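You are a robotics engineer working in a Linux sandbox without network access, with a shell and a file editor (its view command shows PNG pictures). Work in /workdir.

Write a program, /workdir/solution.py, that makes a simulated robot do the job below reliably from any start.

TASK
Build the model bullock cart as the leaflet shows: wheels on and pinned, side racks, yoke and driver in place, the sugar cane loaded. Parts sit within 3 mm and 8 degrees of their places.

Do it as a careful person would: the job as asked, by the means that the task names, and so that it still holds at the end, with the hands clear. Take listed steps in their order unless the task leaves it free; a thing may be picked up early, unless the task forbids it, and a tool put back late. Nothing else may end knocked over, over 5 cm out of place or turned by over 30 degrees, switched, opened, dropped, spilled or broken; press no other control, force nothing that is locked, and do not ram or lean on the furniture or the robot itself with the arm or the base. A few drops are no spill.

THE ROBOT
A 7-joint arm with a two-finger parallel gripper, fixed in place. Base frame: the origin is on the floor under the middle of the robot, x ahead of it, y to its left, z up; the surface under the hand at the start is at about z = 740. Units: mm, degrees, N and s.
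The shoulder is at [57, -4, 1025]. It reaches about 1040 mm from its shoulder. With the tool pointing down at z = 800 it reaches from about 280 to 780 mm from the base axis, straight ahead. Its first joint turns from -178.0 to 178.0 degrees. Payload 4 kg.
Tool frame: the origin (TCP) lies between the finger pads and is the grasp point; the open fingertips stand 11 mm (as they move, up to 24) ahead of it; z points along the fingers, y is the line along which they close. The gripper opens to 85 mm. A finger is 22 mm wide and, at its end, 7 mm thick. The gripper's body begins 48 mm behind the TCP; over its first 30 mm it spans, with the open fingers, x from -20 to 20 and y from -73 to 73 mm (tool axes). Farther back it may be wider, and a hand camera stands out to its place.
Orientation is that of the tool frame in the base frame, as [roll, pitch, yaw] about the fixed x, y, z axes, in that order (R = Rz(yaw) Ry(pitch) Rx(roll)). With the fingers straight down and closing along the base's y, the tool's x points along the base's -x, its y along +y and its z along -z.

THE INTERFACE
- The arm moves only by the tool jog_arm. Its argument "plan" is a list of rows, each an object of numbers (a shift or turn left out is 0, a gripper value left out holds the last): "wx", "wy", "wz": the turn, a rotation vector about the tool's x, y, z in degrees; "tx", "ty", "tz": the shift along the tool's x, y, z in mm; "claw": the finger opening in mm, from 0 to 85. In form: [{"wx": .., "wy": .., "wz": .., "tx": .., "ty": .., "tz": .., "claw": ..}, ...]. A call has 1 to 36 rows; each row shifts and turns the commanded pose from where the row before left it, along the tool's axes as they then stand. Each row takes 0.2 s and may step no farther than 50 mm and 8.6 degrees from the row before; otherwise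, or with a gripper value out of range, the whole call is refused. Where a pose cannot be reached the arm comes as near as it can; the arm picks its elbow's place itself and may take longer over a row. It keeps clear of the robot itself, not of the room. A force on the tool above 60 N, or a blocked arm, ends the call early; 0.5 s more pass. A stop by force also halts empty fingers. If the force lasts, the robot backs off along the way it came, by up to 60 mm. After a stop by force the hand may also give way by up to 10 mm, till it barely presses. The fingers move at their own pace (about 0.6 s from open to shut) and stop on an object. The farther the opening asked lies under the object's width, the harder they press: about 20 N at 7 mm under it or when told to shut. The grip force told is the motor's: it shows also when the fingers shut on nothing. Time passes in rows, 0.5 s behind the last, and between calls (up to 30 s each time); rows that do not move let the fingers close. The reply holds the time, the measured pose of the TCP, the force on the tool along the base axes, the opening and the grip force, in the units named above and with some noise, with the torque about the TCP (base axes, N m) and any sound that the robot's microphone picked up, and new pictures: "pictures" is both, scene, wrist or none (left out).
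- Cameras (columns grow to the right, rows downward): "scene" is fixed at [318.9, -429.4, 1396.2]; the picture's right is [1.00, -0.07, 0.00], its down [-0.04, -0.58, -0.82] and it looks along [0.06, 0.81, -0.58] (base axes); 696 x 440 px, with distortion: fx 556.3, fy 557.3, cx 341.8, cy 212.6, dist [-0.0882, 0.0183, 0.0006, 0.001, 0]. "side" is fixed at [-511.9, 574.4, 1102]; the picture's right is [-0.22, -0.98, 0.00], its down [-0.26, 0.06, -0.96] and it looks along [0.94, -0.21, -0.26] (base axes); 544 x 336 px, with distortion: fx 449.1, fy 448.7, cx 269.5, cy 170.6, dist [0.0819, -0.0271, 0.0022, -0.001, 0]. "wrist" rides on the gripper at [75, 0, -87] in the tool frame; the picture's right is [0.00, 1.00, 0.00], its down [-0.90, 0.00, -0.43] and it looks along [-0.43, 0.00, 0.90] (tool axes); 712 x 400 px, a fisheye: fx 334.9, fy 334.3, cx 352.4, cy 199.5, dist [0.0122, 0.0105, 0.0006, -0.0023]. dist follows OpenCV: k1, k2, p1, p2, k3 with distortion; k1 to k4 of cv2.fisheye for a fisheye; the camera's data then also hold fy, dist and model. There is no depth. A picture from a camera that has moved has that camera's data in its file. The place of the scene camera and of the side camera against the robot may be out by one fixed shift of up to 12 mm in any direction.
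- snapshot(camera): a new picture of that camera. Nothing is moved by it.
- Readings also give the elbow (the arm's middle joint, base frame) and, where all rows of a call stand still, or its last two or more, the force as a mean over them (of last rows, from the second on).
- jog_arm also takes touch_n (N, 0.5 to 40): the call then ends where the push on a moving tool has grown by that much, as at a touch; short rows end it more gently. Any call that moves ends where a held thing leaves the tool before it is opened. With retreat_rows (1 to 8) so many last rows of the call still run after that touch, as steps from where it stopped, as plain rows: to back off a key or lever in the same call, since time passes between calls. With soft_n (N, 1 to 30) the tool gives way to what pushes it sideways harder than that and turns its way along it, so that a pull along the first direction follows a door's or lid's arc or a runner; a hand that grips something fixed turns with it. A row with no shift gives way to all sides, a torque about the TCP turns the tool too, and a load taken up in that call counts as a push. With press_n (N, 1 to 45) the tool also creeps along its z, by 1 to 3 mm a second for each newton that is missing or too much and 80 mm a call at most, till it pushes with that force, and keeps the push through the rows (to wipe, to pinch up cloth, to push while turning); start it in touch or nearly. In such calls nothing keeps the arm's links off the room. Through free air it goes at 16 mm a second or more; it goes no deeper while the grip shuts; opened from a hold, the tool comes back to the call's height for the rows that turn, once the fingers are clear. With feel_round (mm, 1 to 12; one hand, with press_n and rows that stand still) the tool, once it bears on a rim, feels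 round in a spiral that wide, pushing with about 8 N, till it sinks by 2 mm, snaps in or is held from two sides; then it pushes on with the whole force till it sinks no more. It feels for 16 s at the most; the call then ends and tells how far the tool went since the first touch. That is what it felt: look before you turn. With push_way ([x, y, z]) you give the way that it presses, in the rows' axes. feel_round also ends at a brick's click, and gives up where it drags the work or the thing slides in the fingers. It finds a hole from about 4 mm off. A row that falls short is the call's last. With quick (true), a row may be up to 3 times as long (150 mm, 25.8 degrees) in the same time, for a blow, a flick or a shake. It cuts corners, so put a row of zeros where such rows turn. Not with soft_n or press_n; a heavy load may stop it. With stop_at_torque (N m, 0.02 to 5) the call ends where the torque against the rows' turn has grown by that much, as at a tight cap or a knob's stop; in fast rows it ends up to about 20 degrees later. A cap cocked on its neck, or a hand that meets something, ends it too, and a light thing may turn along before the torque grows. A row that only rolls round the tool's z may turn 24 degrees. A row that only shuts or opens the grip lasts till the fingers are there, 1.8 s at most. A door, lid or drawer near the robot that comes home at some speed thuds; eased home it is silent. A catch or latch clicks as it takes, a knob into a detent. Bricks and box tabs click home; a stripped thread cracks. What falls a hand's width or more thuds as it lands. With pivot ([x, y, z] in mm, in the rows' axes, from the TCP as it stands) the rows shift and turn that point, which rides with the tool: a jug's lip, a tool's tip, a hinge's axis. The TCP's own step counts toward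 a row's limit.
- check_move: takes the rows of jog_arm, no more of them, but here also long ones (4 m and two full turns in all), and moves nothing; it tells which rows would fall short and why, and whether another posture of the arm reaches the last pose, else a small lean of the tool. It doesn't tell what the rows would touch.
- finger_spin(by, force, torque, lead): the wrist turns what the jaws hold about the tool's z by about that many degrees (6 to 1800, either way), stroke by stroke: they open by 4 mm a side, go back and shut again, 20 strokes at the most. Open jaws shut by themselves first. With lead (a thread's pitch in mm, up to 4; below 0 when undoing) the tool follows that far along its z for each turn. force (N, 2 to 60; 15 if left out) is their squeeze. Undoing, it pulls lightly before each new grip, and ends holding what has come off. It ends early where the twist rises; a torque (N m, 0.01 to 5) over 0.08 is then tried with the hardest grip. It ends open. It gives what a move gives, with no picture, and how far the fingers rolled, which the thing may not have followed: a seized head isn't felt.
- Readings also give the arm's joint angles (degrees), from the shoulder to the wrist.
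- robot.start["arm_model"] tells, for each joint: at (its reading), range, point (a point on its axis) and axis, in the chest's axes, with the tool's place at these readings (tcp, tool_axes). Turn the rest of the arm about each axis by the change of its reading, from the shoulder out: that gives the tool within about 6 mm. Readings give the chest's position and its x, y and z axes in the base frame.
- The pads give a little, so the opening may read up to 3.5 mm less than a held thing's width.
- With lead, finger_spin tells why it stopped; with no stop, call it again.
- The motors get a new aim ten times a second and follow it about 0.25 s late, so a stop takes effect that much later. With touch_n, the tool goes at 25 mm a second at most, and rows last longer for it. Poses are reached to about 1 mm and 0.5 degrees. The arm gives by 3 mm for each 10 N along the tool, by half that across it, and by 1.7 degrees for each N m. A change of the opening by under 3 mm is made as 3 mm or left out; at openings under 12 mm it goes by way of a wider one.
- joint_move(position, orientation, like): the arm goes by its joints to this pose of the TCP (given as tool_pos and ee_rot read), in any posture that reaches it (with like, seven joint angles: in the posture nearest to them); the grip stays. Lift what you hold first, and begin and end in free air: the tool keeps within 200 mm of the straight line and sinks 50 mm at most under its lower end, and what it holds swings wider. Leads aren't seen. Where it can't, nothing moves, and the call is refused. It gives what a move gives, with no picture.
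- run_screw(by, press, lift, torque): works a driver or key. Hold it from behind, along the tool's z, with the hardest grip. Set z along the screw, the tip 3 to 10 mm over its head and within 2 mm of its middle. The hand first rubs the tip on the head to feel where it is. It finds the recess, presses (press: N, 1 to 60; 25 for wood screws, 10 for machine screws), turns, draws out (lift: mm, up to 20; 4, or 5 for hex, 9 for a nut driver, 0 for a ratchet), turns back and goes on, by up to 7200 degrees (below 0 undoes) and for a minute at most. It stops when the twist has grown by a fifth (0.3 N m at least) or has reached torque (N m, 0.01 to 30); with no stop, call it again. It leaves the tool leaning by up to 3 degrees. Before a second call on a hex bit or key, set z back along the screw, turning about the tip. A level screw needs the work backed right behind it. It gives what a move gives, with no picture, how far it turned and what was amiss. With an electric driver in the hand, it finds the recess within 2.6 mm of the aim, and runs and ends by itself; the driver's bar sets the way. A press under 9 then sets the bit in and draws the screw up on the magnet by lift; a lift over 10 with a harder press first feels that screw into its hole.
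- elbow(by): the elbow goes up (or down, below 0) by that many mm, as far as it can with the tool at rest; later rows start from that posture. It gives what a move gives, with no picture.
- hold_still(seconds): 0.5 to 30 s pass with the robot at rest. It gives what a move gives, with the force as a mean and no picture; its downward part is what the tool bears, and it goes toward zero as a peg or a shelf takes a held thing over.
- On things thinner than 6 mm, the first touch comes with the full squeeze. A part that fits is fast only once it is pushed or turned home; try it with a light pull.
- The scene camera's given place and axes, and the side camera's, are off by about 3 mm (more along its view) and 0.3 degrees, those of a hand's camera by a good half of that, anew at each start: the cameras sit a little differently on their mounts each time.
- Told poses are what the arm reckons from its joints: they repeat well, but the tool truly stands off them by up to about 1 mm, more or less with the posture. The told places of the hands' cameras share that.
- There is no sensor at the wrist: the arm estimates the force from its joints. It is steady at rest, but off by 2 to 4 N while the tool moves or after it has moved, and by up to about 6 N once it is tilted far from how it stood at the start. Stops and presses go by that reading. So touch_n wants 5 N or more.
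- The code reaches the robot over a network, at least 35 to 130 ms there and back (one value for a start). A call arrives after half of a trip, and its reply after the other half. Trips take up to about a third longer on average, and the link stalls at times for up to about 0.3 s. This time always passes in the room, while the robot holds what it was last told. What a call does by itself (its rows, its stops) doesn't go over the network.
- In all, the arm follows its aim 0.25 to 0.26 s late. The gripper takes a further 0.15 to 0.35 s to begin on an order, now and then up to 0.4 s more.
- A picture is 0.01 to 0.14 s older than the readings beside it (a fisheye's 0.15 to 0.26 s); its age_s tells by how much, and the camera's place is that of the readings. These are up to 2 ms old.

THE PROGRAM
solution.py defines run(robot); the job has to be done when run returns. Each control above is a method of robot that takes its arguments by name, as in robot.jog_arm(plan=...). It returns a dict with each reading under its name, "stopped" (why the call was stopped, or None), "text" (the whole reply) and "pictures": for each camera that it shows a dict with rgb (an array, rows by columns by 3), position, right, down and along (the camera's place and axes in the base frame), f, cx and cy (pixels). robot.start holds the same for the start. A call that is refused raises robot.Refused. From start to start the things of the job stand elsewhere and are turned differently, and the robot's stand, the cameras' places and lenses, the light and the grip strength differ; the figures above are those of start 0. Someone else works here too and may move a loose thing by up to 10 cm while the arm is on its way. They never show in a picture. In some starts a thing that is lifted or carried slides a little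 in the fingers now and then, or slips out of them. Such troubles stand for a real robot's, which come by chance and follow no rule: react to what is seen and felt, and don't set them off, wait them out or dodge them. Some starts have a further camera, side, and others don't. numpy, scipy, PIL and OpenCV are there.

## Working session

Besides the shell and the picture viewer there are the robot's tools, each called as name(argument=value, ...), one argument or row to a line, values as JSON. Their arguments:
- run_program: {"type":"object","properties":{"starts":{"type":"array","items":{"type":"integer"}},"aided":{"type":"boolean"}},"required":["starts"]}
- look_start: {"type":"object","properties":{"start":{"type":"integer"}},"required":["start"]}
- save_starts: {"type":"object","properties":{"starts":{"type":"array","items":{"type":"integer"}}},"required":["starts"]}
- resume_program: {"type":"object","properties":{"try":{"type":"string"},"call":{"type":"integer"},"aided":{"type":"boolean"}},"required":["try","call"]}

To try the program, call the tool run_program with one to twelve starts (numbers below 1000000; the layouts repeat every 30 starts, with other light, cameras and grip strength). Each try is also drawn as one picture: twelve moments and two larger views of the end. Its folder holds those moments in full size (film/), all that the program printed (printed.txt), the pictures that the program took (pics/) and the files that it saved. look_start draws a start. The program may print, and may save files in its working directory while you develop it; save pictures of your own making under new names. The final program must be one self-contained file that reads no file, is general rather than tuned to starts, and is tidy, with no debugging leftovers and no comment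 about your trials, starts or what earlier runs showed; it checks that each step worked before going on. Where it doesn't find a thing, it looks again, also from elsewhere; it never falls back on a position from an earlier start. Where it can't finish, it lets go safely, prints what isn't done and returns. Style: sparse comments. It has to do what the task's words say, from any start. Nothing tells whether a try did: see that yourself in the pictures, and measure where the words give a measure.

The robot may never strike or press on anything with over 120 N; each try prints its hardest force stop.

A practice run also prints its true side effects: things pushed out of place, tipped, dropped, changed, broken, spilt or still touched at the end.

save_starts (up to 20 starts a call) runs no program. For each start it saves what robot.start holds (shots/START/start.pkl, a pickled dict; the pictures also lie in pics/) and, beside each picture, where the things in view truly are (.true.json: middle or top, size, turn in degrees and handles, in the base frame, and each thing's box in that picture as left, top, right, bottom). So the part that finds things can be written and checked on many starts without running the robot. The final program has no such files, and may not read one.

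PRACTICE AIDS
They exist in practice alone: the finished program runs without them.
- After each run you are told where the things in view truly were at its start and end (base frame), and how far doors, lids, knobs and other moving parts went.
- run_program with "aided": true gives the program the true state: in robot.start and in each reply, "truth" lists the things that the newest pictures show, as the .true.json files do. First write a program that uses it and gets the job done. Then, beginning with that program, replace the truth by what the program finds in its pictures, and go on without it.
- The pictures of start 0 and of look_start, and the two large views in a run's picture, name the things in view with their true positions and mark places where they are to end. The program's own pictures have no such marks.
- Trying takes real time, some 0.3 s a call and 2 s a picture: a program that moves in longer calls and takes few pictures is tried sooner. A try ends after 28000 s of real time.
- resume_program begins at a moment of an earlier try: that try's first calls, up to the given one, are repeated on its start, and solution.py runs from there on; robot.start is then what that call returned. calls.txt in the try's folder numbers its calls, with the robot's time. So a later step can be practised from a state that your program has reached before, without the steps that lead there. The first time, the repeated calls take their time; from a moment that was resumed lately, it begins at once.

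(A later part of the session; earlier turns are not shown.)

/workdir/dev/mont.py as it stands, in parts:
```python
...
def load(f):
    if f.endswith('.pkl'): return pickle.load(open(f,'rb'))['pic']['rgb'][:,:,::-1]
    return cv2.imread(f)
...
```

View /workdir/pics/a.png

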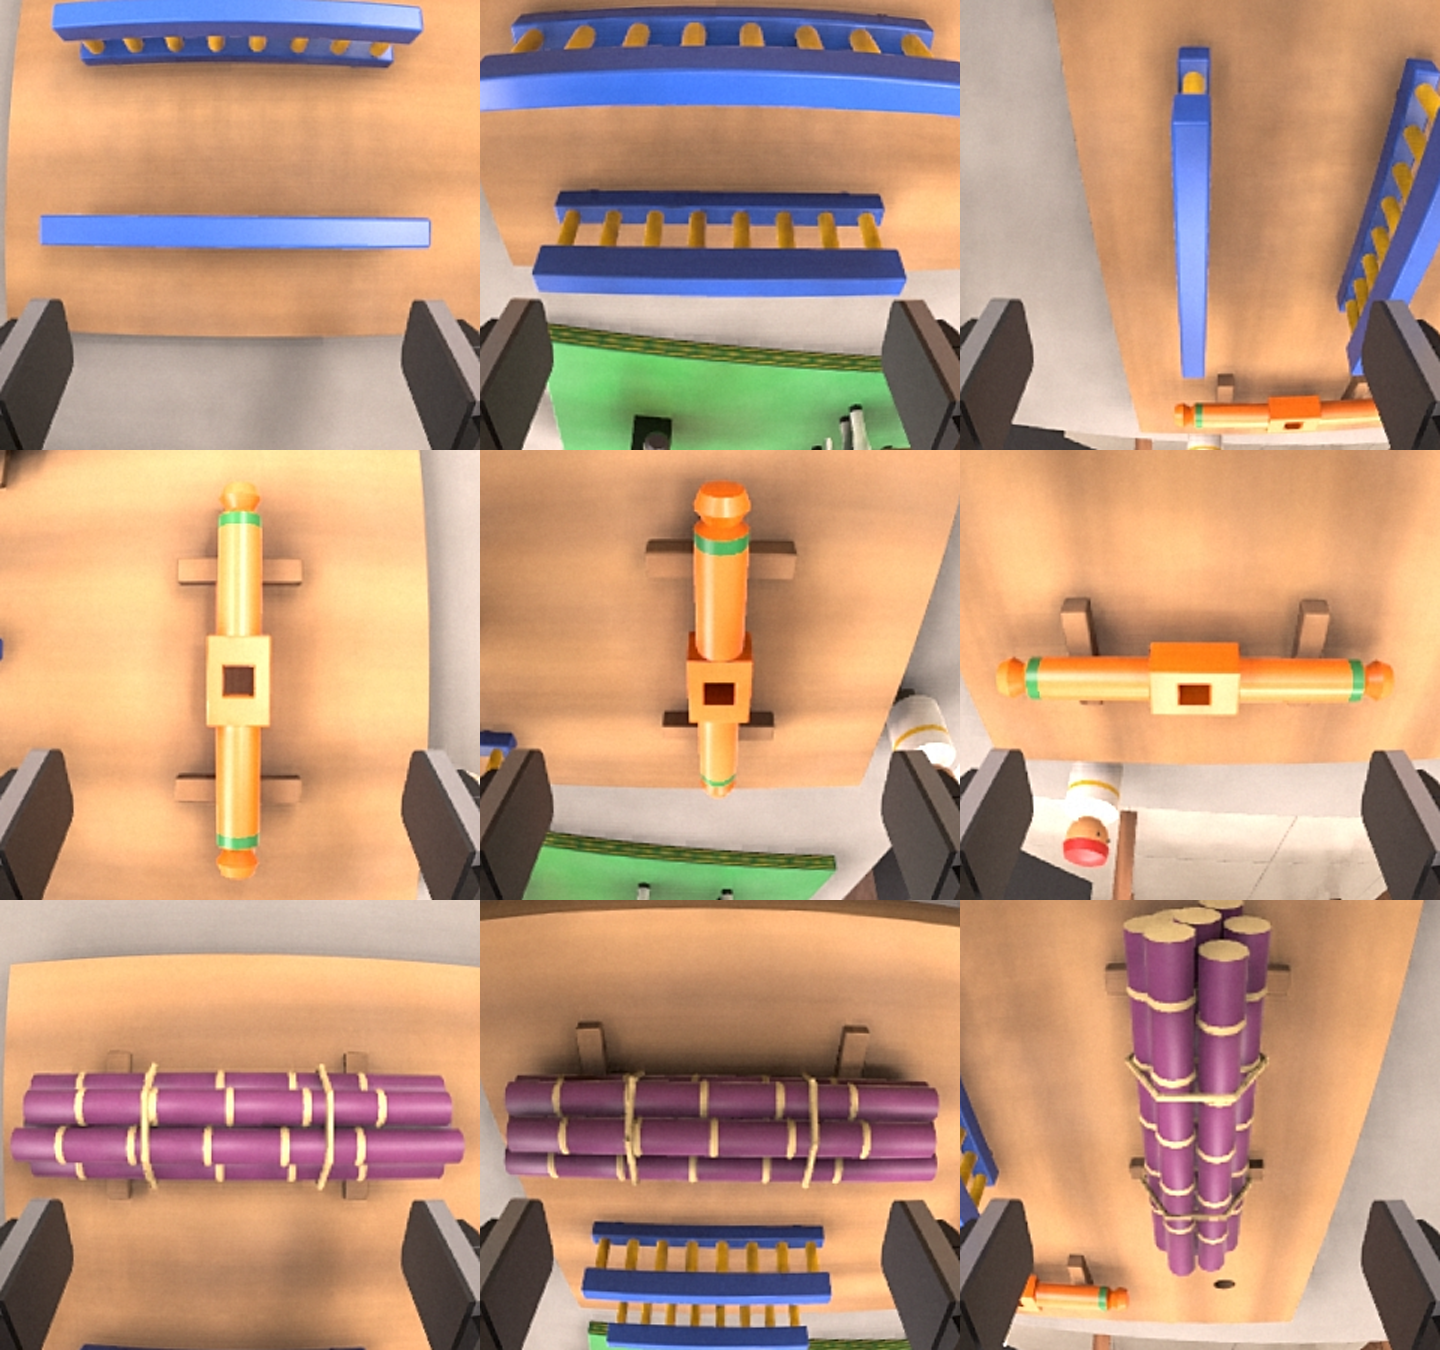

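View /workdir/pics/b.png

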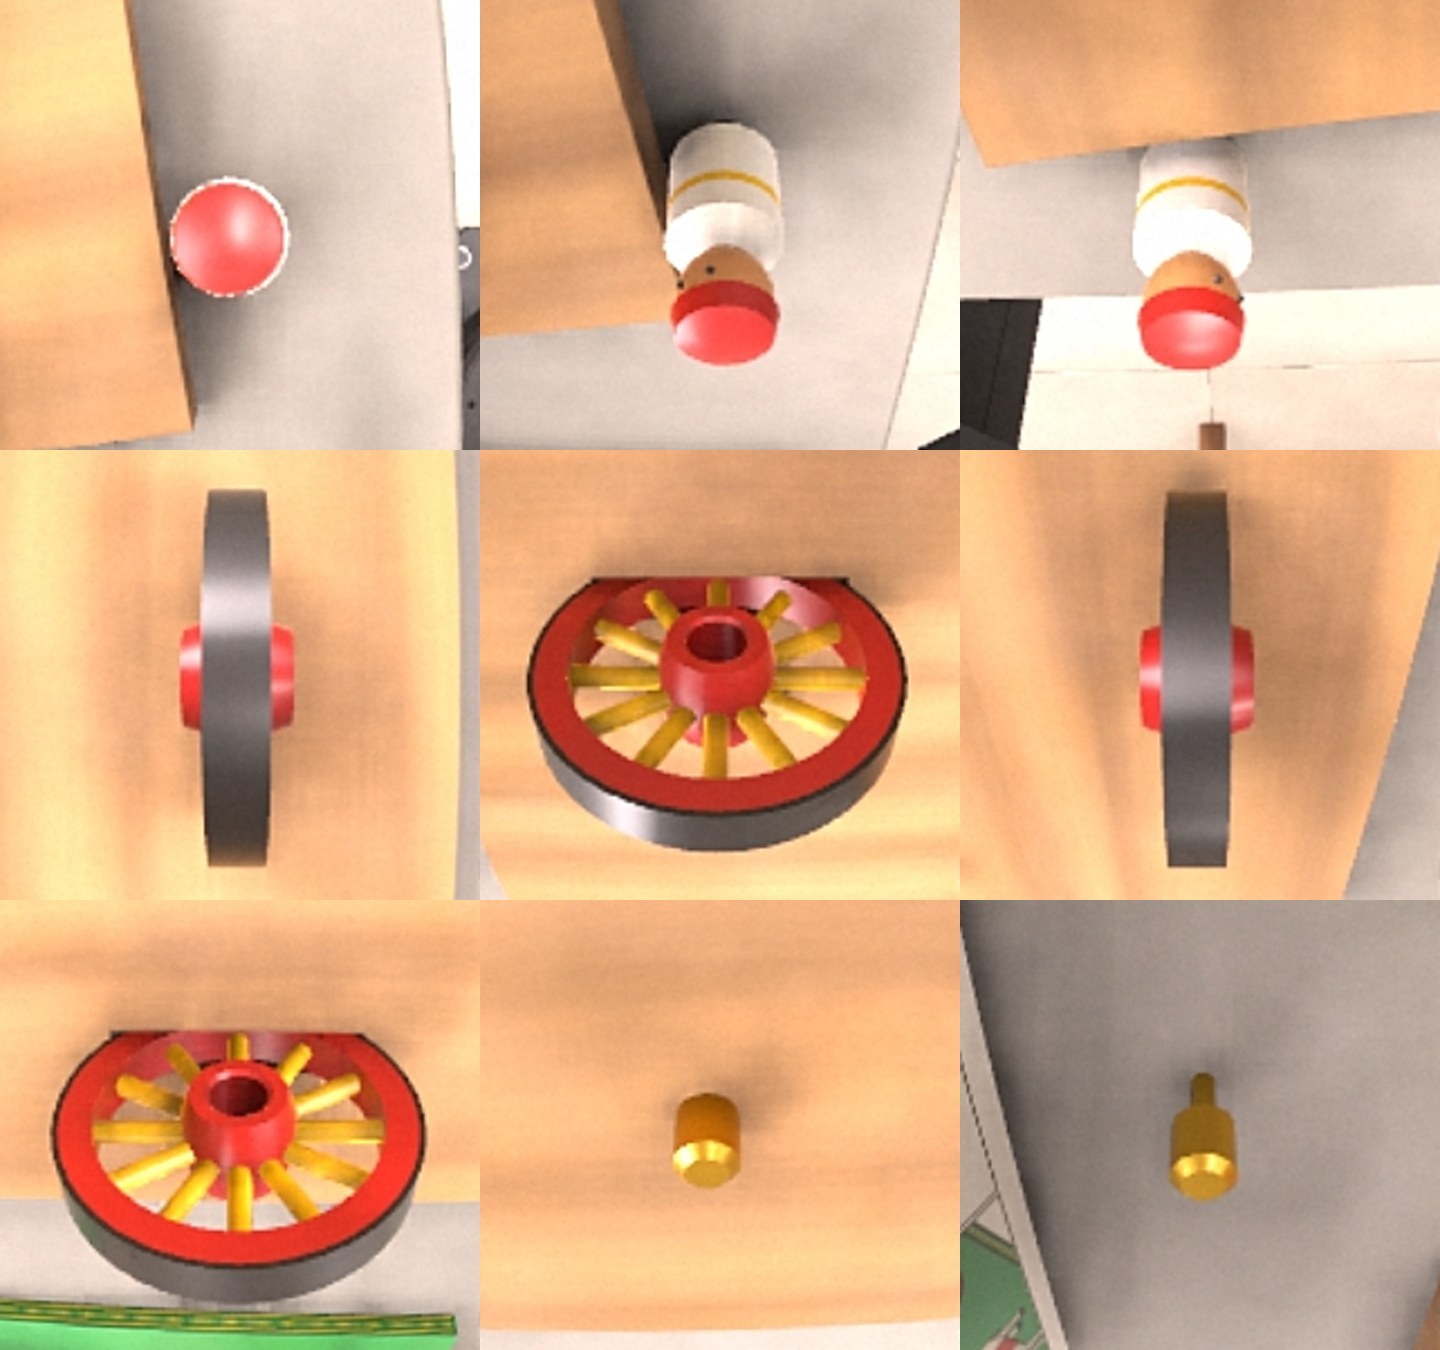

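View /workdir/runs/004_start0/film.png

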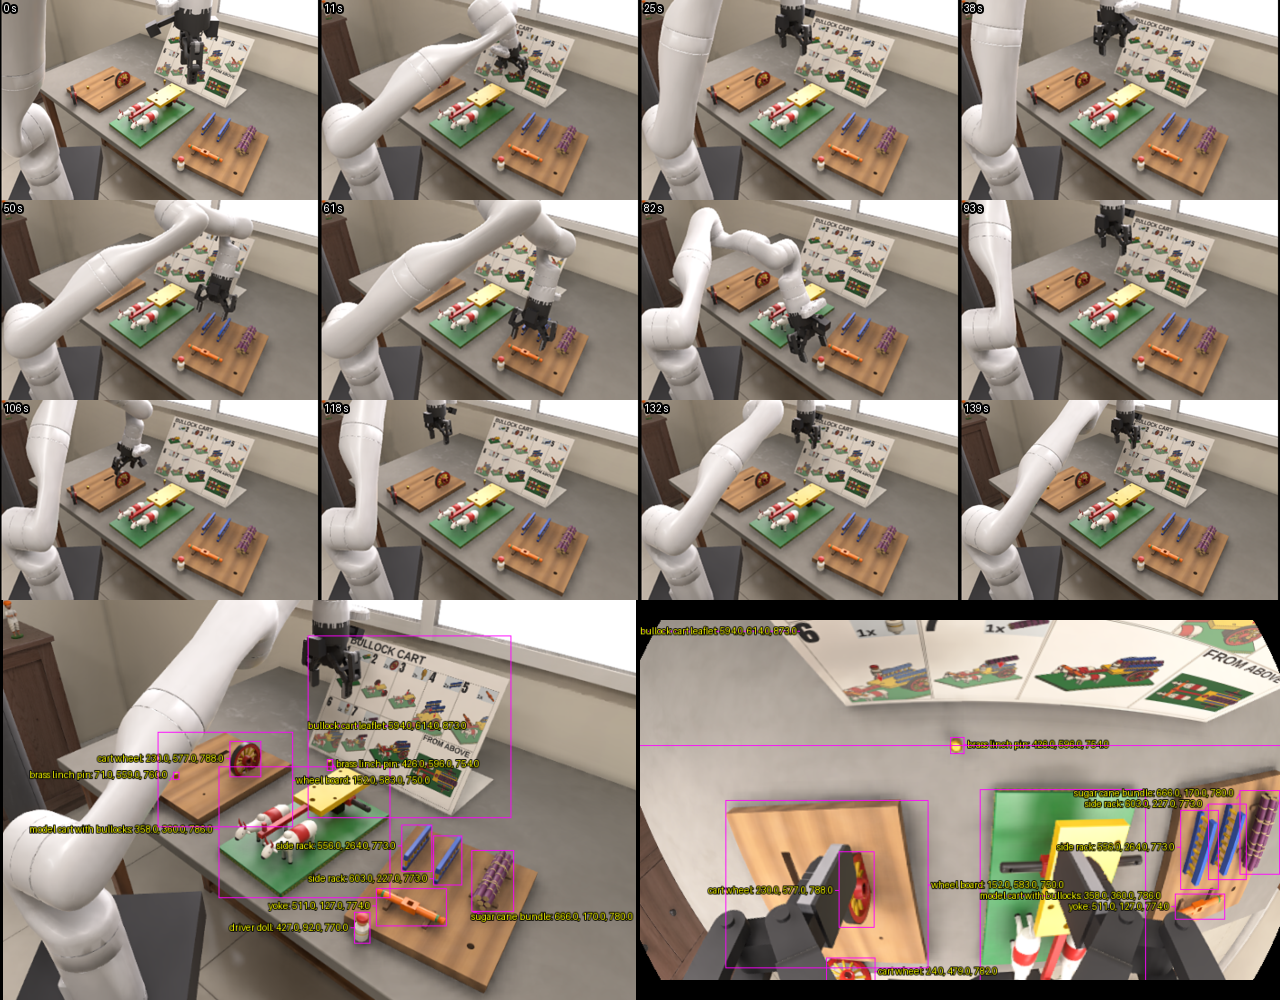

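```bash
cd /workdir; python3 - <<'E'
import pickle,numpy as np,cv2
from scipy.spatial.transform import Rotation as Ro
d=pickle.load(open('runs/004_start0/cart0.pkl','rb'))
print(d['truth'][:2]); print({k:v for k,v in d['pic'].items() if k!='rgb'})
# finger position across starts
for i in range(0,12):
    s=pickle.load(open(f'shots/{i}/start.pkl','rb')); w=s['pictures']['wrist']
    R=Ro.from_euler('xyz',s['ee_rot'],degrees=True).as_matrix()
    C=R.T@np.column_stack([w['right'],w['down'],w['along']])
    Ct=np.column_stack([[0,1,0],[-np.cos(.445),0,-np.sin(.445)],[-np.sin(.445),0,np.cos(.445)]])
    print(i,np.round(R.T@(w['position']-s['tool_pos']),1),np.round(Ro.from_matrix(Ct.T@C).as_rotvec(degrees=True),2),w['cx'],w['cy'],w['dist'])
ims=[pickle.load(open(f'shots/{i}/start.pkl','rb'))['pictures']['wrist']['rgb'][238:278,200:250,::-1] for i in range(12)]
ims=[cv2.resize(i,None,fx=4,fy=4,interpolation=cv2.INTER_NEAREST) for i in ims]
for i in ims: i[48,:]=(0,0,255); i[:,136]=(0,0,255)
cv2.imwrite('pics/a.png',np.vstack([np.hstack(ims[:6]),np.hstack(ims[6:])]))
E
```

```text
[{'name': 'model cart with bullocks', 'centre': [358.0, 360.0, 786.0], 'size': [176.0, 310.0, 92.0], 'yaw': -48.0, 'tilt': 0, 'foot_top_z': [740.0, 832.0]}, {'name': 'cart wheel', 'centre': [24.0, 479.0, 782.0], 'size': [24.0, 85.0, 85.0], 'yaw': 14.0, 'tilt': 34, 'foot_top_z': [723.0, 841.0]}]
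{'position': array([423.2, 421.4, 979.9]), 'right': array([7.407e-01, 6.719e-01, 4.000e-04]), 'down': array([ 0.6719, -0.7407,  0.0017]), 'along': array([ 0.0015, -0.001 , -1.    ]), 'f': 334.9, 'cx': 352.4, 'cy': 199.5, 'fy': 334.3, 'dist': array([ 0.0122,  0.0105,  0.0006, -0.0023]), 'model': 'fisheye', 'age_s': 0.204}
0 [ 76.    0.6 -87.1] [-0.05  0.15 -0.  ] 352.4 199.5 [ 0.0122  0.0105  0.0006 -0.0023]
1 [ 76.2  -0.3 -87.4] [-0.16 -0.02  0.12] 352.4 199.5 [ 0.0122  0.0105  0.0006 -0.0023]
2 [ 75.6   0.2 -87.3] [0.04 0.05 0.04] 352.4 199.5 [ 0.0122  0.0105  0.0006 -0.0023]
3 [ 75.8   0.6 -87.2] [-0.03  0.02 -0.11] 352.4 199.5 [ 0.0122  0.0105  0.0006 -0.0023]
4 [ 75.8  -1.1 -87.5] [ 0.02 -0.01  0.03] 352.4 199.5 [ 0.0122  0.0105  0.0006 -0.0023]
5 [ 75.9  -0.3 -87. ] [ 0.06 -0.02 -0.03] 352.4 199.5 [ 0.0122  0.0105  0.0006 -0.0023]
6 [ 74.6  -0.5 -87.4] [-0.07  0.14  0.03] 352.4 199.5 [ 0.0122  0.0105  0.0006 -0.0023]
7 [ 75.8   0.7 -87.2] [ 0.02  0.1  -0.  ] 352.4 199.5 [ 0.0122  0.0105  0.0006 -0.0023]
8 [ 74.5  -0.7 -87.3] [0.01 0.06 0.  ] 352.4 199.5 [ 0.0122  0.0105  0.0006 -0.0023]
9 [ 75.2   0.8 -87.2] [ 0.1  -0.06 -0.  ] 352.4 199.5 [ 0.0122  0.0105  0.0006 -0.0023]
10 [ 75.6  -0.6 -87.5] [ 0.09 -0.15  0.02] 352.4 199.5 [ 0.0122  0.0105  0.0006 -0.0023]
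11 [ 74.3  -0.2 -87.1] [ 0.04 -0.04  0.04] 352.4 199.5 [ 0.0122  0.0105  0.0006 -0.0023]
```

View /workdir/pics/a.png

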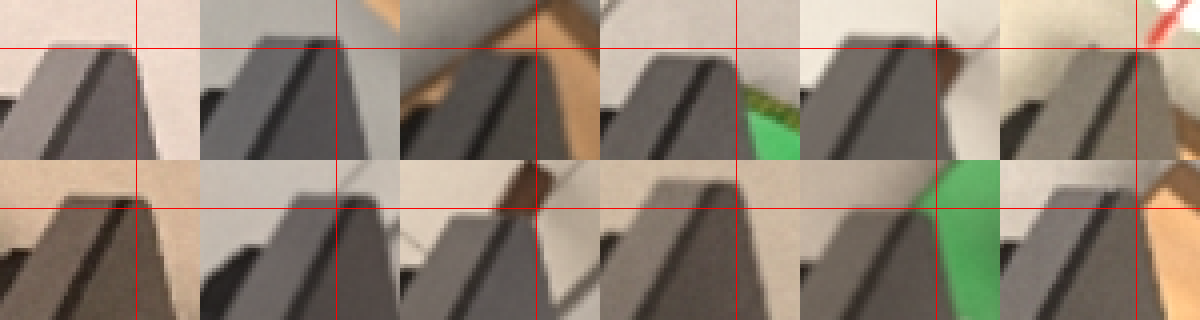

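```bash
cd /workdir; cat > dev/vis0.py <<'E'
import numpy as np, cv2, pickle
from scipy.spatial.transform import Rotation as Rot
from scipy.optimize import least_squares
from scipy.ndimage import map_coordinates
def unit(v):
    v=np.asarray(v,float); return v/np.linalg.norm(v,axis=-1,keepdims=True)
def rz(a): return Rot.from_euler('z',a,degrees=True).as_matrix()
class V:
    def __init__(s,f):
        d=pickle.load(open(f,'rb')); p=d['pic']; s.d=d; s.rgb=p['rgb']; s.p0=np.array(p['position'])
        s.A0=Rot.from_matrix(np.column_stack([p['right'],p['down'],p['along']])).as_matrix()
        s.f=np.array([p['f'],p['fy']]); s.c=np.array([p['cx'],p['cy']]); s.k=p['dist']; s.cal(np.zeros(6))
    def cal(s,h):
        s.p=s.p0+s.A0@h[:3]; s.A=s.A0@Rot.from_rotvec(h[3:],degrees=True).as_matrix(); return s
    def proj(s,P):
        q=(np.asarray(P,float)-s.p)@s.A; r=np.hypot(q[...,0],q[...,1])+1e-9; t=np.arctan2(r,q[...,2]); t2=t*t; k=s.k
        td=t*(1+t2*(k[0]+t2*(k[1]+t2*(k[2]+t2*k[3]))))
        return q[...,:2]*(td/r)[...,None]*s.f+s.c
    def ray(s,uv):
        m=(np.asarray(uv,float)-s.c)/s.f; td=np.linalg.norm(m,axis=-1)+1e-9; t=td.copy(); k=s.k
        for _ in range(8):
            t2=t*t; t=td/(1+t2*(k[0]+t2*(k[1]+t2*(k[2]+t2*k[3]))))
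        return np.concatenate([m*(np.sin(t)/td)[...,None],np.cos(t)[...,None]],-1)@s.A.T
    def plane(s,o,ex,ey,xr,yr,sc):
        X,Y=np.meshgrid(np.arange(xr[0],xr[1],1/sc),np.arange(yr[1],yr[0],-1/sc))
        uv=s.proj(o+X[...,None]*ex+Y[...,None]*ey).astype(np.float32)
        return cv2.remap(s.rgb,uv[...,0],uv[...,1],cv2.INTER_CUBIC)
def grid(im,xr,yr,sc,step=10):
    im=im.copy()
    for x in range(int(np.ceil(xr[0]/step))*step,int(xr[1])+1,step):
        u=int(round((x-xr[0])*sc)); im[::3,u:u+1]=(0,255,255); cv2.putText(im,str(x),(u+1,10),0,.35,(0,0,0),1)
    for y in range(int(np.ceil(yr[0]/step))*step,int(yr[1])+1,step):
        v=int(round((yr[1]-y)*sc)); im[v:v+1,::3]=(0,255,255); cv2.putText(im,str(y),(1,v-1),0,.35,(0,0,0),1)
    return im
def circ(c,r,ax=(0,0,1),n=24,a0=0,a1=360):
    ax=unit(ax); u=unit(np.cross(ax,[0,1,0] if abs(ax[1])<.9 else [1,0,0])); v=np.cross(ax,u)
    t=np.radians(np.linspace(a0,a1,n,endpoint=False))[:,None]
    return np.array(c)+r*(np.cos(t)*u+np.sin(t)*v), -np.sin(t)*u+np.cos(t)*v
def seg(a,b,n=12):
    a=np.array(a,float); b=np.array(b,float); t=((np.arange(n)+.5)/n)[:,None]
    return a+(b-a)*t, np.tile(unit(b-a),(n,1))
def edges(v,P,T,rad):
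    uv=v.proj(P); t=unit(v.proj(P+.1*T)-uv); n=np.stack([-t[:,1],t[:,0]],1)
    s=np.arange(-rad,rad+.01,.25); g=uv[:,None]+s[None,:,None]*n[:,None]
    im=v.rgb.astype(np.float32)
    pr=sum(cv2.remap(im,(g[...,0]+k*t[:,:1]).astype(np.float32),(g[...,1]+k*t[:,1:]).astype(np.float32),cv2.INTER_CUBIC) for k in(-1,0,1))/3
    d=np.linalg.norm(pr[:,4:]-pr[:,:-4],axis=2); i=d.argmax(1); m=d.max(1)
    ok=(m>15)&(i>0)&(i<d.shape[1]-1)&(uv[:,0]>5)&(uv[:,0]<707)&(uv[:,1]>5)&(uv[:,1]<395)
    ok&=~((uv[:,1]>243)&(abs(uv[:,0]-352)>102))
    w=np.clip(d-.6*m[:,None],0,None)*(abs(np.arange(d.shape[1])[None]-i[:,None])<=5)
    off=(w*s[2:-2]).sum(1)/(w.sum(1)+1e-9)
    return uv+off[:,None]*n,n,ok
def fit(model,x0,views,rads=(8,5,3,2,2),prior=None):
    # model(x,k,v)->P,T  (also sets the calibration)
    x=np.array(x0,float)
    for rad in rads:
        obs=[edges(v,*model(x,k,v),rad) for k,v in enumerate(views)]
        def res(x):
            r=[]
            for k,(v,(q,n,ok)) in enumerate(zip(views,obs)):
                P=model(x,k,v)[0]; r.append(((v.proj(P)-q)*n).sum(1)[ok])
            if prior: r.append(prior(x))
            return np.concatenate(r)
        sol=least_squares(res,x,loss='cauchy',f_scale=max(.4,rad/5),diff_step=None); x=sol.x
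    r=res(x); print('n',len(r),'med',np.median(abs(r)).round(3))
    return x
def overlay(v,P,sc=3,box=None):
    uv=v.proj(P)
    if box is None: box=(max(0,int(uv[:,0].min())-12),max(0,int(uv[:,1].min())-12),min(712,int(uv[:,0].max())+12),min(400,int(uv[:,1].max())+12))
    im=cv2.resize(v.rgb[box[1]:box[3],box[0]:box[2]],None,fx=sc,fy=sc,interpolation=cv2.INTER_CUBIC)
    for u in uv: cv2.circle(im,(int(round((u[0]-box[0]+.5)*sc-.5)),int(round((u[1]-box[1]+.5)*sc-.5))),1,(0,255,255),-1)
    return im
def save(name,ims,cols=3):
    h=max(i.shape[0] for i in ims); w=max(i.shape[1] for i in ims)
    ims=[cv2.copyMakeBorder(i,0,h-i.shape[0],0,w-i.shape[1],0) for i in ims]
    while len(ims)%cols: ims.append(ims[0]*0)
    cv2.imwrite(f'/workdir/pics/{name}.png',np.vstack([np.hstack(ims[k:k+cols]) for k in range(0,len(ims),cols)])[:,:,::-1])
def cat(L): return np.vstack([a for a,b in L]),np.vstack([b for a,b in L])
E
cat > dev/m1.py <<'E'
import sys; sys.path.insert(0,'/workdir/dev')
from vis0 import *
np.set_printoptions(precision=2,suppress=True,linewidth=150)
vs=[V(f'/workdir/runs/004_start0/cart{i}.pkl') for i in (0,1,3,4,5,7)]
C=np.array([358,360,740.]);Q=rz(-48)
# triangulate holes from two views
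def tri(obs):
    A=0;b=0
    for v,uv in obs:
        d=v.ray(np.array(uv,float)); M=np.eye(3)-np.outer(d,d); A=A+M; b=b+M@v.p
    return Q.T@(np.linalg.solve(A,b)-C)
for a,b,c in [((271,145),(550,150),(290,287)),((432,146),(644,157),(290,115)),((271,258),(550,252),(411,287)),((207,200),(497,201),(350,353)),((352,70),(573,88),(213,201))]:
    print(tri([(vs[0],a),(vs[1],b),(vs[2],c)]))
print(tri([(vs[0],(45,200)),(vs[1],(248,201)),(V('/workdir/runs/004_start0/cart6.pkl'),(352,236))]))
E
python3 dev/m1.py
```

```text
[-29.24  48.83  77.25]
[-29.14 129.6   77.22]
[27.5  48.81 76.76]
[-1.27 14.46 76.83]
[-77.54  89.2   53.94]
[  -1.22 -111.35   81.46]
```

```bash
cd /workdir; cat > dev/m2.py <<'E'
import sys; sys.path.insert(0,'/workdir/dev')
from vis0 import *
np.set_printoptions(precision=2,suppress=True,linewidth=150)
vs=[V(f'/workdir/runs/004_start0/cart{i}.pkl') for i in (0,1,3,4,5,7)]
# x: he(6), cart x,y,z,yaw ; hx,hy,hr ; dy,dr ; deck w, y0,y1
def model(x,k,v):
    v.cal(x[:6]); hx,hy,hr,dy,dr,w,y0,y1=x[10:18]
    L=[circ((sx*hx,sy*hy,0),hr) for sx in(-1,1) for sy in(-1,1)]+[circ((0,dy,0),dr)]
    if k in(0,2): L+=[seg((s*w,y0+5,0),(s*w,y1-5,0),20) for s in(-1,1)]+[seg((-w+5,y,0),(w-5,y,0)) for y in(y0,y1)]
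    P,T=cat(L); Q=rz(x[9]); return P@Q.T+x[6:9],T@Q.T
o=np.array([358,360,740.])+rz(-48)@[-1,89.2,77]
x=fit(model,[0]*6+list(o)+[-48,28.4,40.4,3.3,-74.8,5,38,-90,60],vs,(6,5,3,2,2),prior=lambda x:x[:6]/[1,1,1,.2,.2,.2]*.3)
print(x[:6],x[6:10],x[10:]); print(rz(48)@(x[6:9]-[358,360,740]))
np.save('/workdir/dev/x0.npy',x)
ims=[overlay(v,model(x,k,v)[0],1.5 if 0 else 2) for k,v in enumerate(vs)]
save('a',ims[:3])
E
python3 dev/m2.py
```

```text
n 685 med 0.213
[-0.6  -0.21  0.16  0.07  0.46  0.06] [424.04 420.75 817.61 -48.18] [ 28.18  40.26   3.49 -74.46   5.48  37.39 -90.55  60.49]
[-0.96 89.73 77.61]
```

View /workdir/pics/a.png

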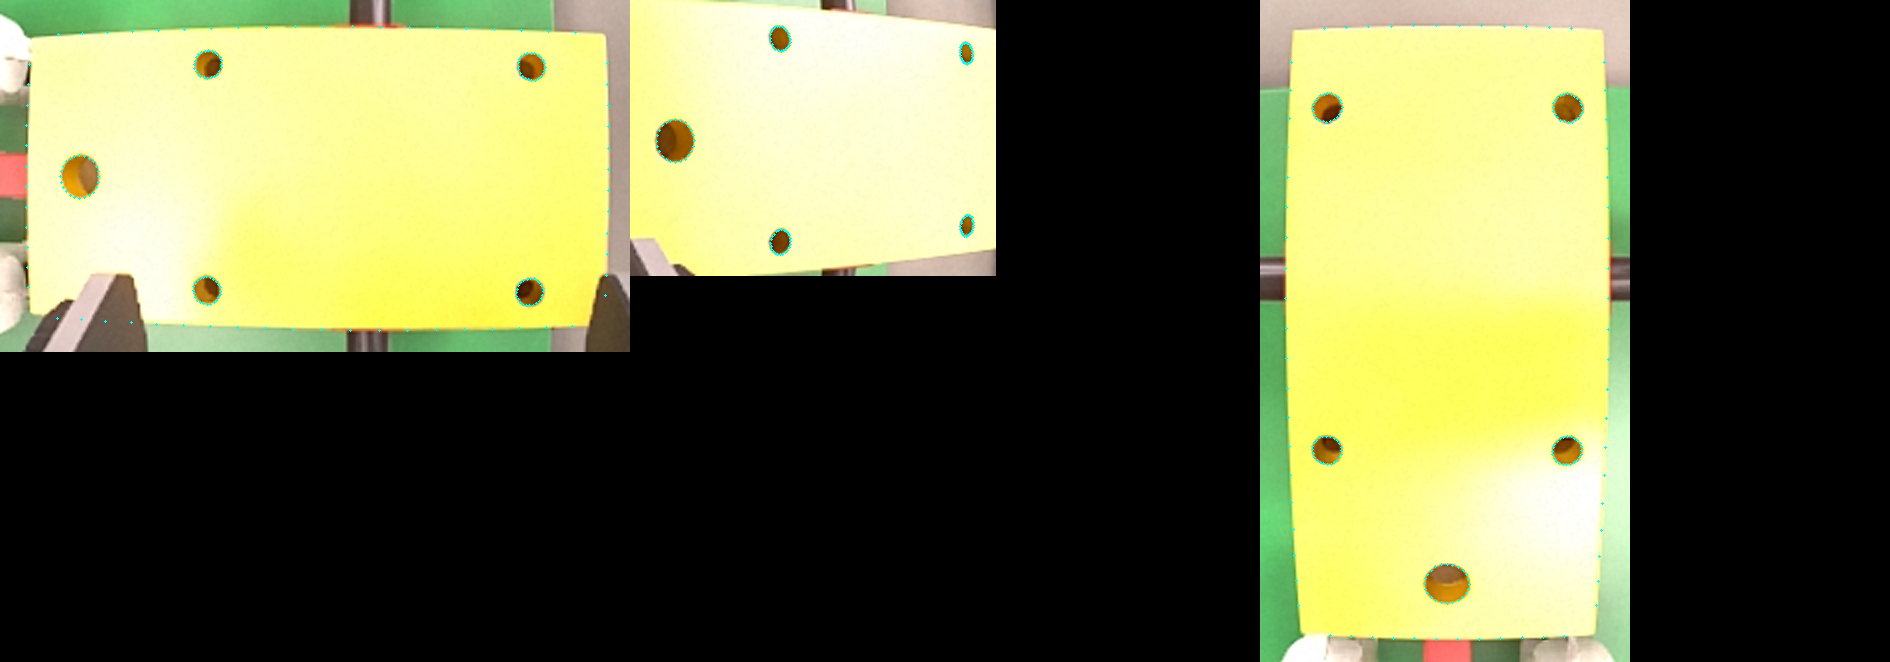

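```bash
cd /workdir; cat > dev/m3.py <<'E'
import sys; sys.path.insert(0,'/workdir/dev')
from vis0 import *
np.set_printoptions(precision=2,suppress=True,linewidth=150)
D='/workdir/runs/004_start0/'
vs=[V(D+f'cart{i}.pkl') for i in (0,1,3,4,5,7)]
def deck(k):
    L=[circ((sx*28,sy*40,78),3.5) for sx in(-1,1) for sy in(-1,1)]+[circ((0,-74,78),5.5)]
    return cat(L)
def model(x,k,v):
    v.cal(x[:6]); P,T=deck(k); Q=rz(x[9]); return P@Q.T+x[6:9],T@Q.T
x=np.load('/workdir/dev/x0.npy')[:10]; x[8]-=78
x=fit(model,x,vs,(3,2,2),prior=lambda x:x[:6]/[1,1,1,.2,.2,.2]*.3); print(x)
he=x[:6]; O=x[6:9]; Q=rz(x[9]); np.save('/workdir/dev/x1.npy',x)
def sil(v,a,b,r,O,Q,n=10):
    c=Q.T@(v.p-O); a=np.array(a,float); b=np.array(b,float); ax=unit(b-a); d=c-a; d-=ax*(d@ax); L=np.linalg.norm(d); u=d/L; w=np.cross(ax,u); cs=r/L
    return [seg(a+o,b+o,n) for o in (r*(cs*u+s*np.sqrt(1-cs*cs)*w) for s in(-1,1))]
def m2(x,k,v):
    L=sil(v,(58,0,x[0]),(76,0,x[0]),x[1],O,Q)+sil(v,(-58,0,x[0]),(-76,0,x[0]),x[1],O,Q)
    if k==3: L=L[2:]
    if k==4: L=L[:2]
    P,T=cat(L); return P@Q.T+O,T@Q.T
print('axle',fit(m2,[48,6],vs[:5],(8,4,2,2)))
ex,ey,ez=Q.T
ims=[]
for v in (vs[2],vs[3]): ims.append(grid(v.plane(O+ez*54,ex,ey,(-95,-30),(-20,20),10),(-95,-30),(-20,20),10,5))
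for v in (vs[2],vs[4]): ims.append(grid(v.plane(O+ez*54,ex,ey,(30,95),(-20,20),10),(30,95),(-20,20),10,5))
v=V(D+'cart8.pkl').cal(he); ims.append(grid(v.plane(O+ex*4,ey,ez,(-240,-175),(55,95),10),(-240,-175),(55,95),10,5))
ims.append(grid(vs[1].plane(O+ez*83,ey,-ex,(-240,-175),(-20,20),10),(-240,-175),(-20,20),10,5))
save('a',ims,2)
E
python3 dev/m3.py
```

```text
n 581 med 0.309
[ -0.62   0.13   0.84   0.17   0.48   0.04 424.02 420.71 739.59 -48.14]
n 105 med 0.134
axle [48.7   5.96]
```

View /workdir/pics/a.png

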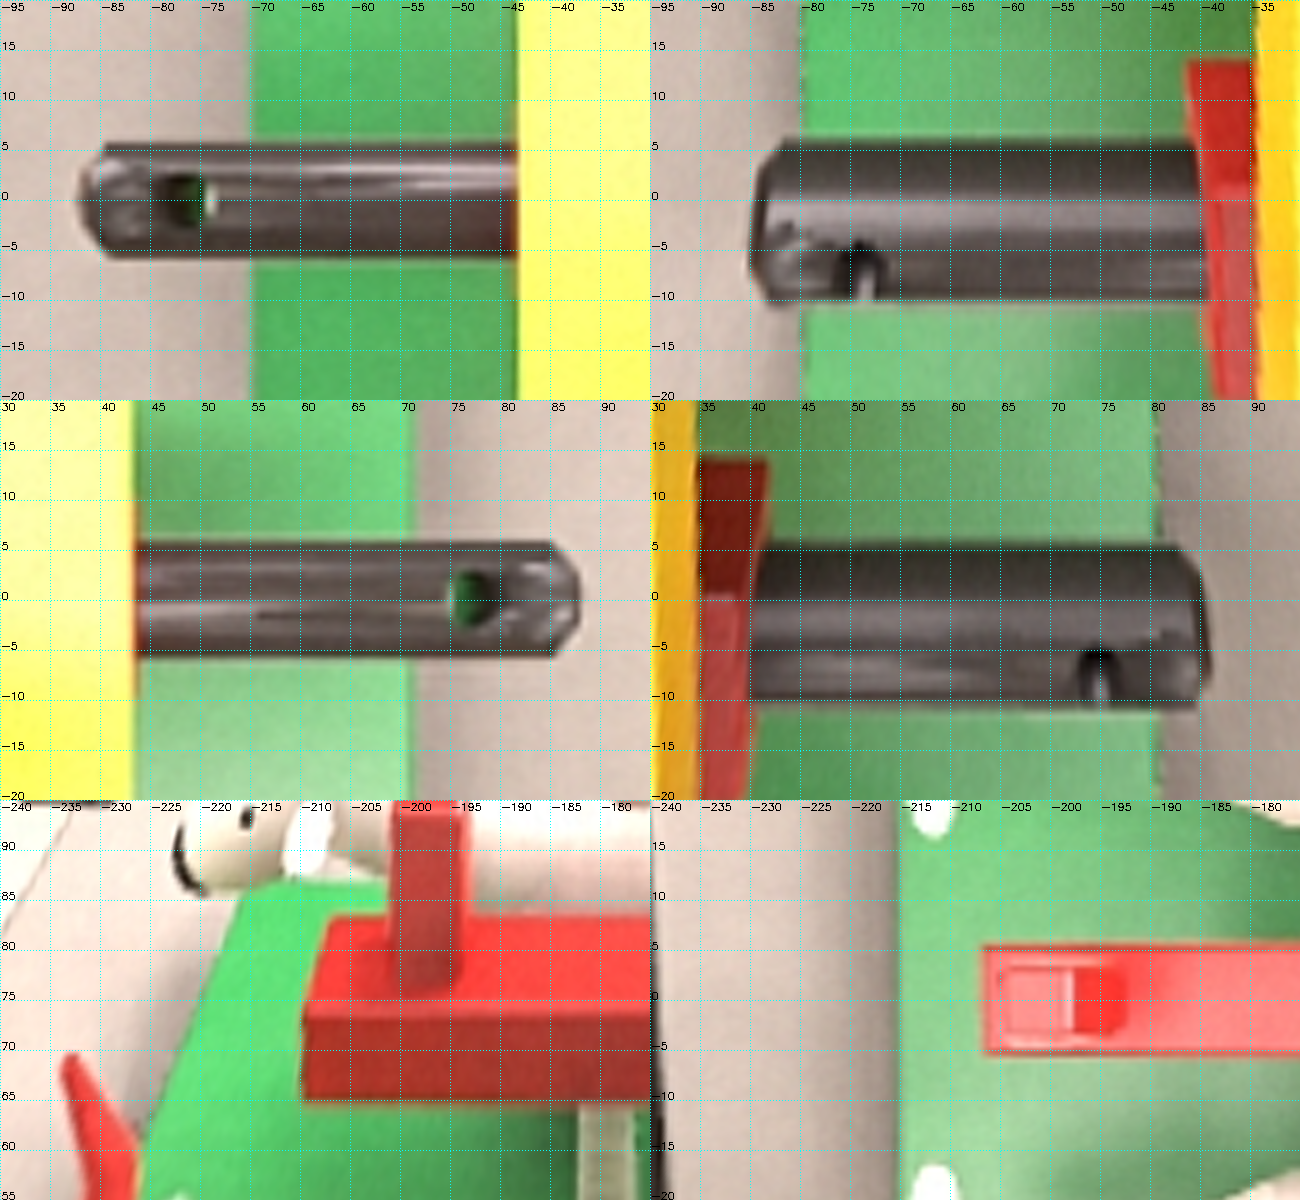

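```bash
cd /workdir; cat >> dev/vis0.py <<'E'
def sil(v,a,b,r,O,Q,n=10):
    c=Q.T@(v.p-O); a=np.array(a,float); b=np.array(b,float); ax=unit(b-a); d=c-a; d-=ax*(d@ax); L=np.linalg.norm(d); u=d/L; w=np.cross(ax,u); cs=r/L
    return [seg(a+o,b+o,n) for o in (r*(cs*u+s*np.sqrt(1-cs*cs)*w) for s in(-1,1))]
def tri(obs):
    A=0;b=0
    for v,uv in obs:
        d=v.ray(np.array(uv,float)); M=np.eye(3)-np.outer(d,d); A=A+M; b=b+M@v.p
    return np.linalg.solve(A,b)
np.set_printoptions(precision=2,suppress=True,linewidth=150)
E
cat > dev/m4.py <<'E'
import sys; sys.path.insert(0,'/workdir/dev')
from vis0 import *
D='/workdir/runs/004_start0/'
x=np.load('/workdir/dev/x1.npy'); he=x[:6]; O=x[6:9]; Q=rz(x[9]); ex,ey,ez=Q.T
L=lambda n: V(D+n+'.pkl').cal(he)
vs=[L(f'cart{i}') for i in (0,1,3,4,5,6,7,8)]
def m(x,k,v):
    w,y0,y1,z=x
    S={0:[seg((-w,-100,z),(-w,-20,z)),seg((w,-50,z),(w,-20,z)),seg((-w+3,y1,z),(-60,y1,z)),seg((w-3,y1,z),(60,y1,z))],
       1:[seg((-w,-240,z),(-w,-40,z)),seg((w,-200,z),(w,-60,z)),seg((-25,y0,z),(-12,y0,z)),seg((25,y0,z),(12,y0,z))],
       2:[seg((-w,15,z),(-w,45,z)),seg((w,15,z),(w,45,z))],
       3:[seg((-w,15,z),(-w,45,z))],4:[seg((w,15,z),(w,45,z))],
       5:[seg((-w,-230,z),(-w,-130,z)),seg((w,-230,z),(w,-130,z)),seg((-80,y0,z),(-60,y0,z)),seg((80,y0,z),(60,y0,z))],
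       6:[seg((40,y1,z),(80,y1,z))],7:[seg((50,y0,z),(80,y0,z))]}[k]
    P,T=cat(S); return P@Q.T+O,T@Q.T
print('base',fit(m,[88,-245,55,6],vs,(12,8,4,2,2)))
ims=[]
v=L('cart7'); ims.append(grid(v.plane(O+ex*88,ey,ez,(-30,60),(-10,20),8),(-30,60),(-10,20),8,5))
v=L('cart4'); ims.append(grid(v.plane(O+ey*60,-ex,ez,(10,100),(50,85),8),(10,100),(50,85),8,5))
v=L('cart7'); ims.append(grid(v.plane(O+ex*40,ey,ez,(-45,45),(30,85),8),(-45,45),(30,85),8,5))
v=L('cart8'); ims.append(grid(v.plane(O+ex*37,ey,ez,(-260,-80),(0,100),4),(-260,-80),(0,100),4,10))
# leaflet
v=L('leaf3'); n=unit(-ey*np.cos(.47)+ez*np.sin(.47)); up=np.cross(n,ex)
o=np.array([358,360,740.])+rz(-48)@[95,249+28,55]
im=v.plane(o,ex,up,(-70,70),(-45,45),7); ims.append(im); cv2.imwrite('/workdir/pics/leaf_top.png',im[:,:,::-1])
save('a',ims[:4],2)
E
python3 dev/m4.py
```

```text
n 147 med 0.345
base [  87.4  -244.6    54.98   11.22]
```

View /workdir/pics/a.png

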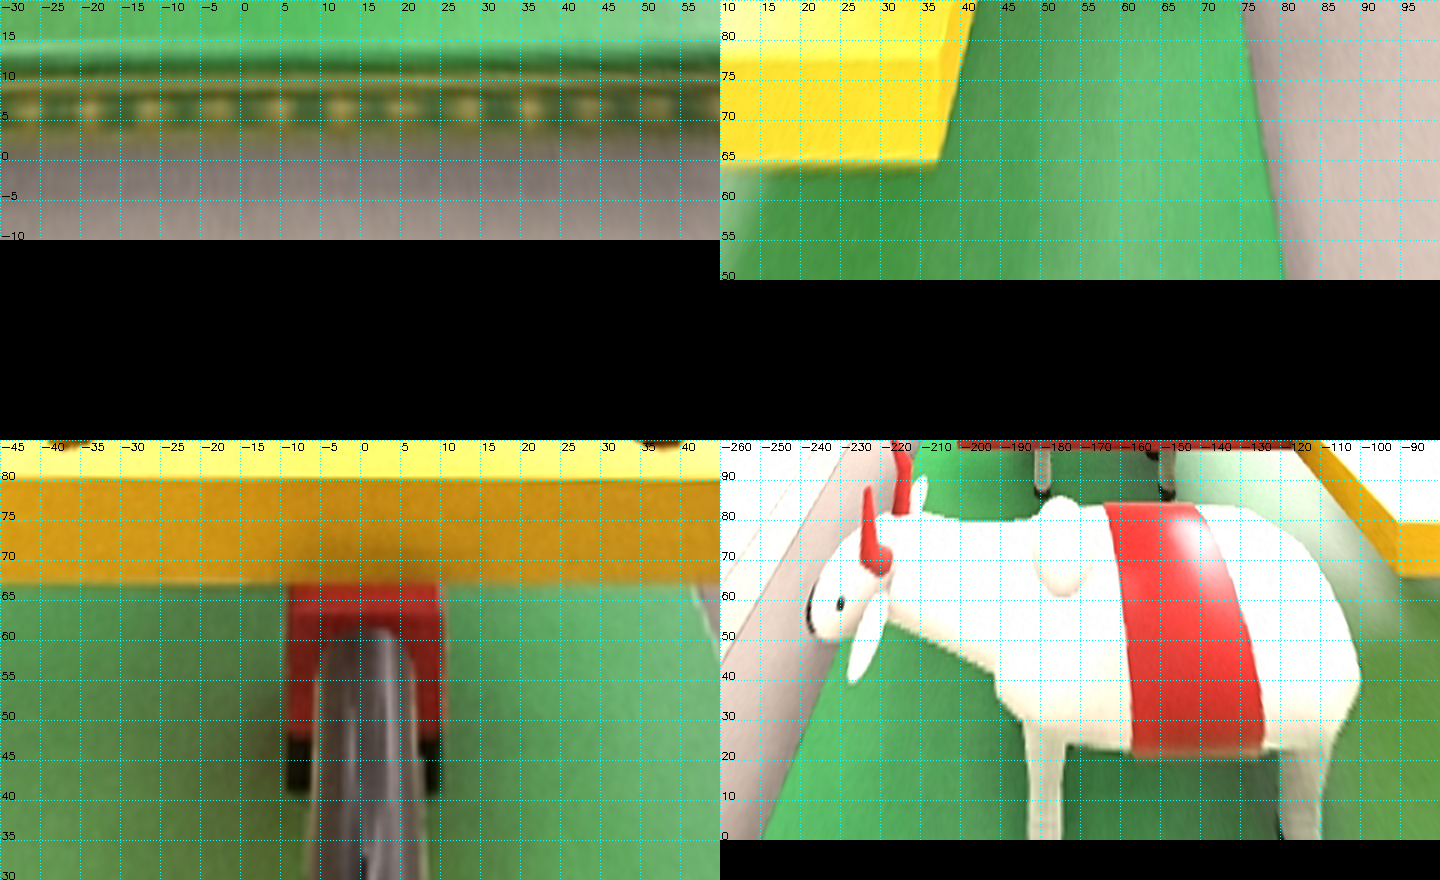

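View /workdir/pics/leaf_top.png

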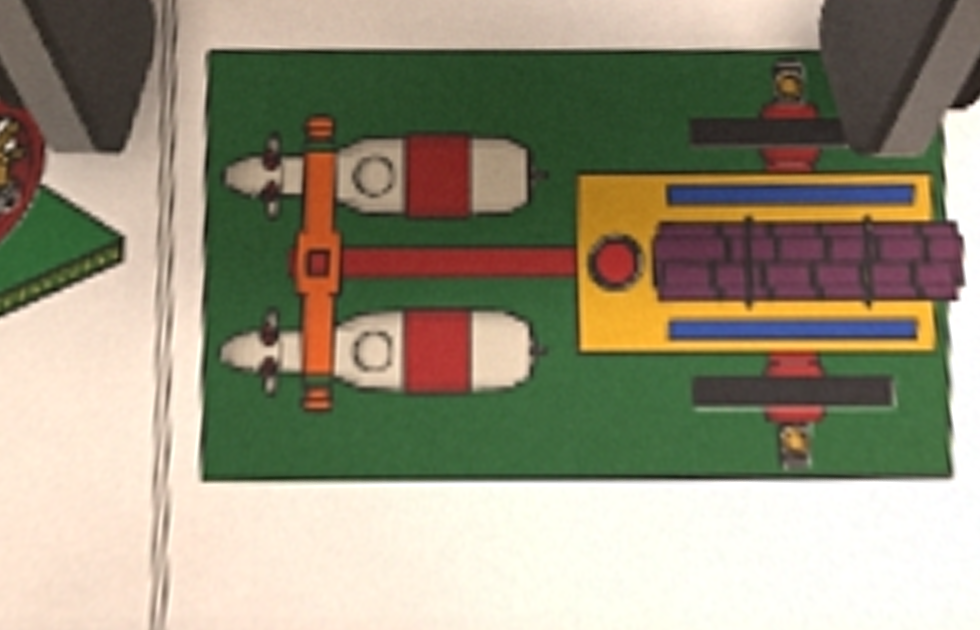

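```bash
cd /workdir; cat > dev/m5.py <<'E'
import sys; sys.path.insert(0,'/workdir/dev')
from vis0 import *
D='/workdir/runs/004_start0/'
x=np.load('/workdir/dev/x1.npy'); he=x[:6]; O=x[6:9]; Q=rz(x[9]); ex,ey,ez=Q.T
L=lambda n: V(D+n+'.pkl').cal(he)
vs=[L(f'cart{i}') for i in (0,1,3,4,5,6,7,8)]
def m2(x,k,v):
    S=sil(v,(52,0,x[0]),(76,0,x[0]),x[1],O,Q)+sil(v,(-52,0,x[0]),(-76,0,x[0]),x[1],O,Q)
    if k==3: S=S[2:]
    if k==4: S=S[:2]
    P,T=cat(S); return P@Q.T+O,T@Q.T
print('axle',fit(m2,[56,6],vs[:5],(4,3,2,2)))
def m(x,k,v):
    w,y0,y1,z=x
    S={0:[seg((-w,-100,z),(-w,-20,z)),seg((w,-50,z),(w,-20,z)),seg((-w+3,y1,z),(-60,y1,z)),seg((w-3,y1,z),(60,y1,z))],
       1:[seg((-w,-240,z),(-w,-40,z)),seg((w,-200,z),(w,-60,z)),seg((-25,y0,z),(-12,y0,z)),seg((25,y0,z),(12,y0,z))],
       2:[seg((-w,15,z),(-w,45,z)),seg((w,15,z),(w,45,z))],
       3:[seg((-w,15,z),(-w,45,z))],4:[seg((w,15,z),(w,45,z))],
       5:[seg((-w,-230,z),(-w,-130,z)),seg((w,-230,z),(w,-130,z)),seg((-80,y0,z),(-60,y0,z)),seg((80,y0,z),(60,y0,z))],
       6:[seg((40,y1,z),(80,y1,z))],7:[seg((50,y0,z),(80,y0,z))]}[k]
    P,T=cat(S); return P@Q.T+O,T@Q.T
print('base',fit(m,[88,-245,65,12],vs,(5,4,2,2)))
im=cv2.imread('/workdir/pics/leaf_top.png')[:,:,::-1]
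H=cv2.getPerspectiveTransform(np.float32([[210,50],[203,480],[952,477],[931,174]]),np.float32([[-245,-90],[-245,90],[65,90],[60,-37]]))
src=np.float32([[210,50],[203,480],[952,477],[931,174],[578,174],[580,352],[935,350]]); dst=np.float32([[-245,-90],[-245,90],[65,90],[60,-37],[-90,-37],[-90,37],[60,37]])
H=cv2.findHomography(src,dst)[0]; print(cv2.perspectiveTransform(src[None],H)[0]-dst)
S=np.array([[6,0,100*6],[0,6,95*6],[0,0,1.]])
w=cv2.warpPerspective(im,S@H,(6*185,6*190),flags=cv2.INTER_CUBIC)
ims=[grid(w,(-100,85),(-95,95),6,10)]
save('a',ims,1)
E
python3 dev/m5.py
```

```text
n 140 med 0.147
axle [55.81  5.75]
n 184 med 0.301
base [  87.44 -244.66   65.44   11.09]
[[-0.04  0.15]
 [-0.15 -0.35]
 [ 0.18 -0.05]
 [ 0.04 -0.32]
 [ 0.05 -0.22]
 [ 0.35  0.61]
 [-0.42  0.16]]
```

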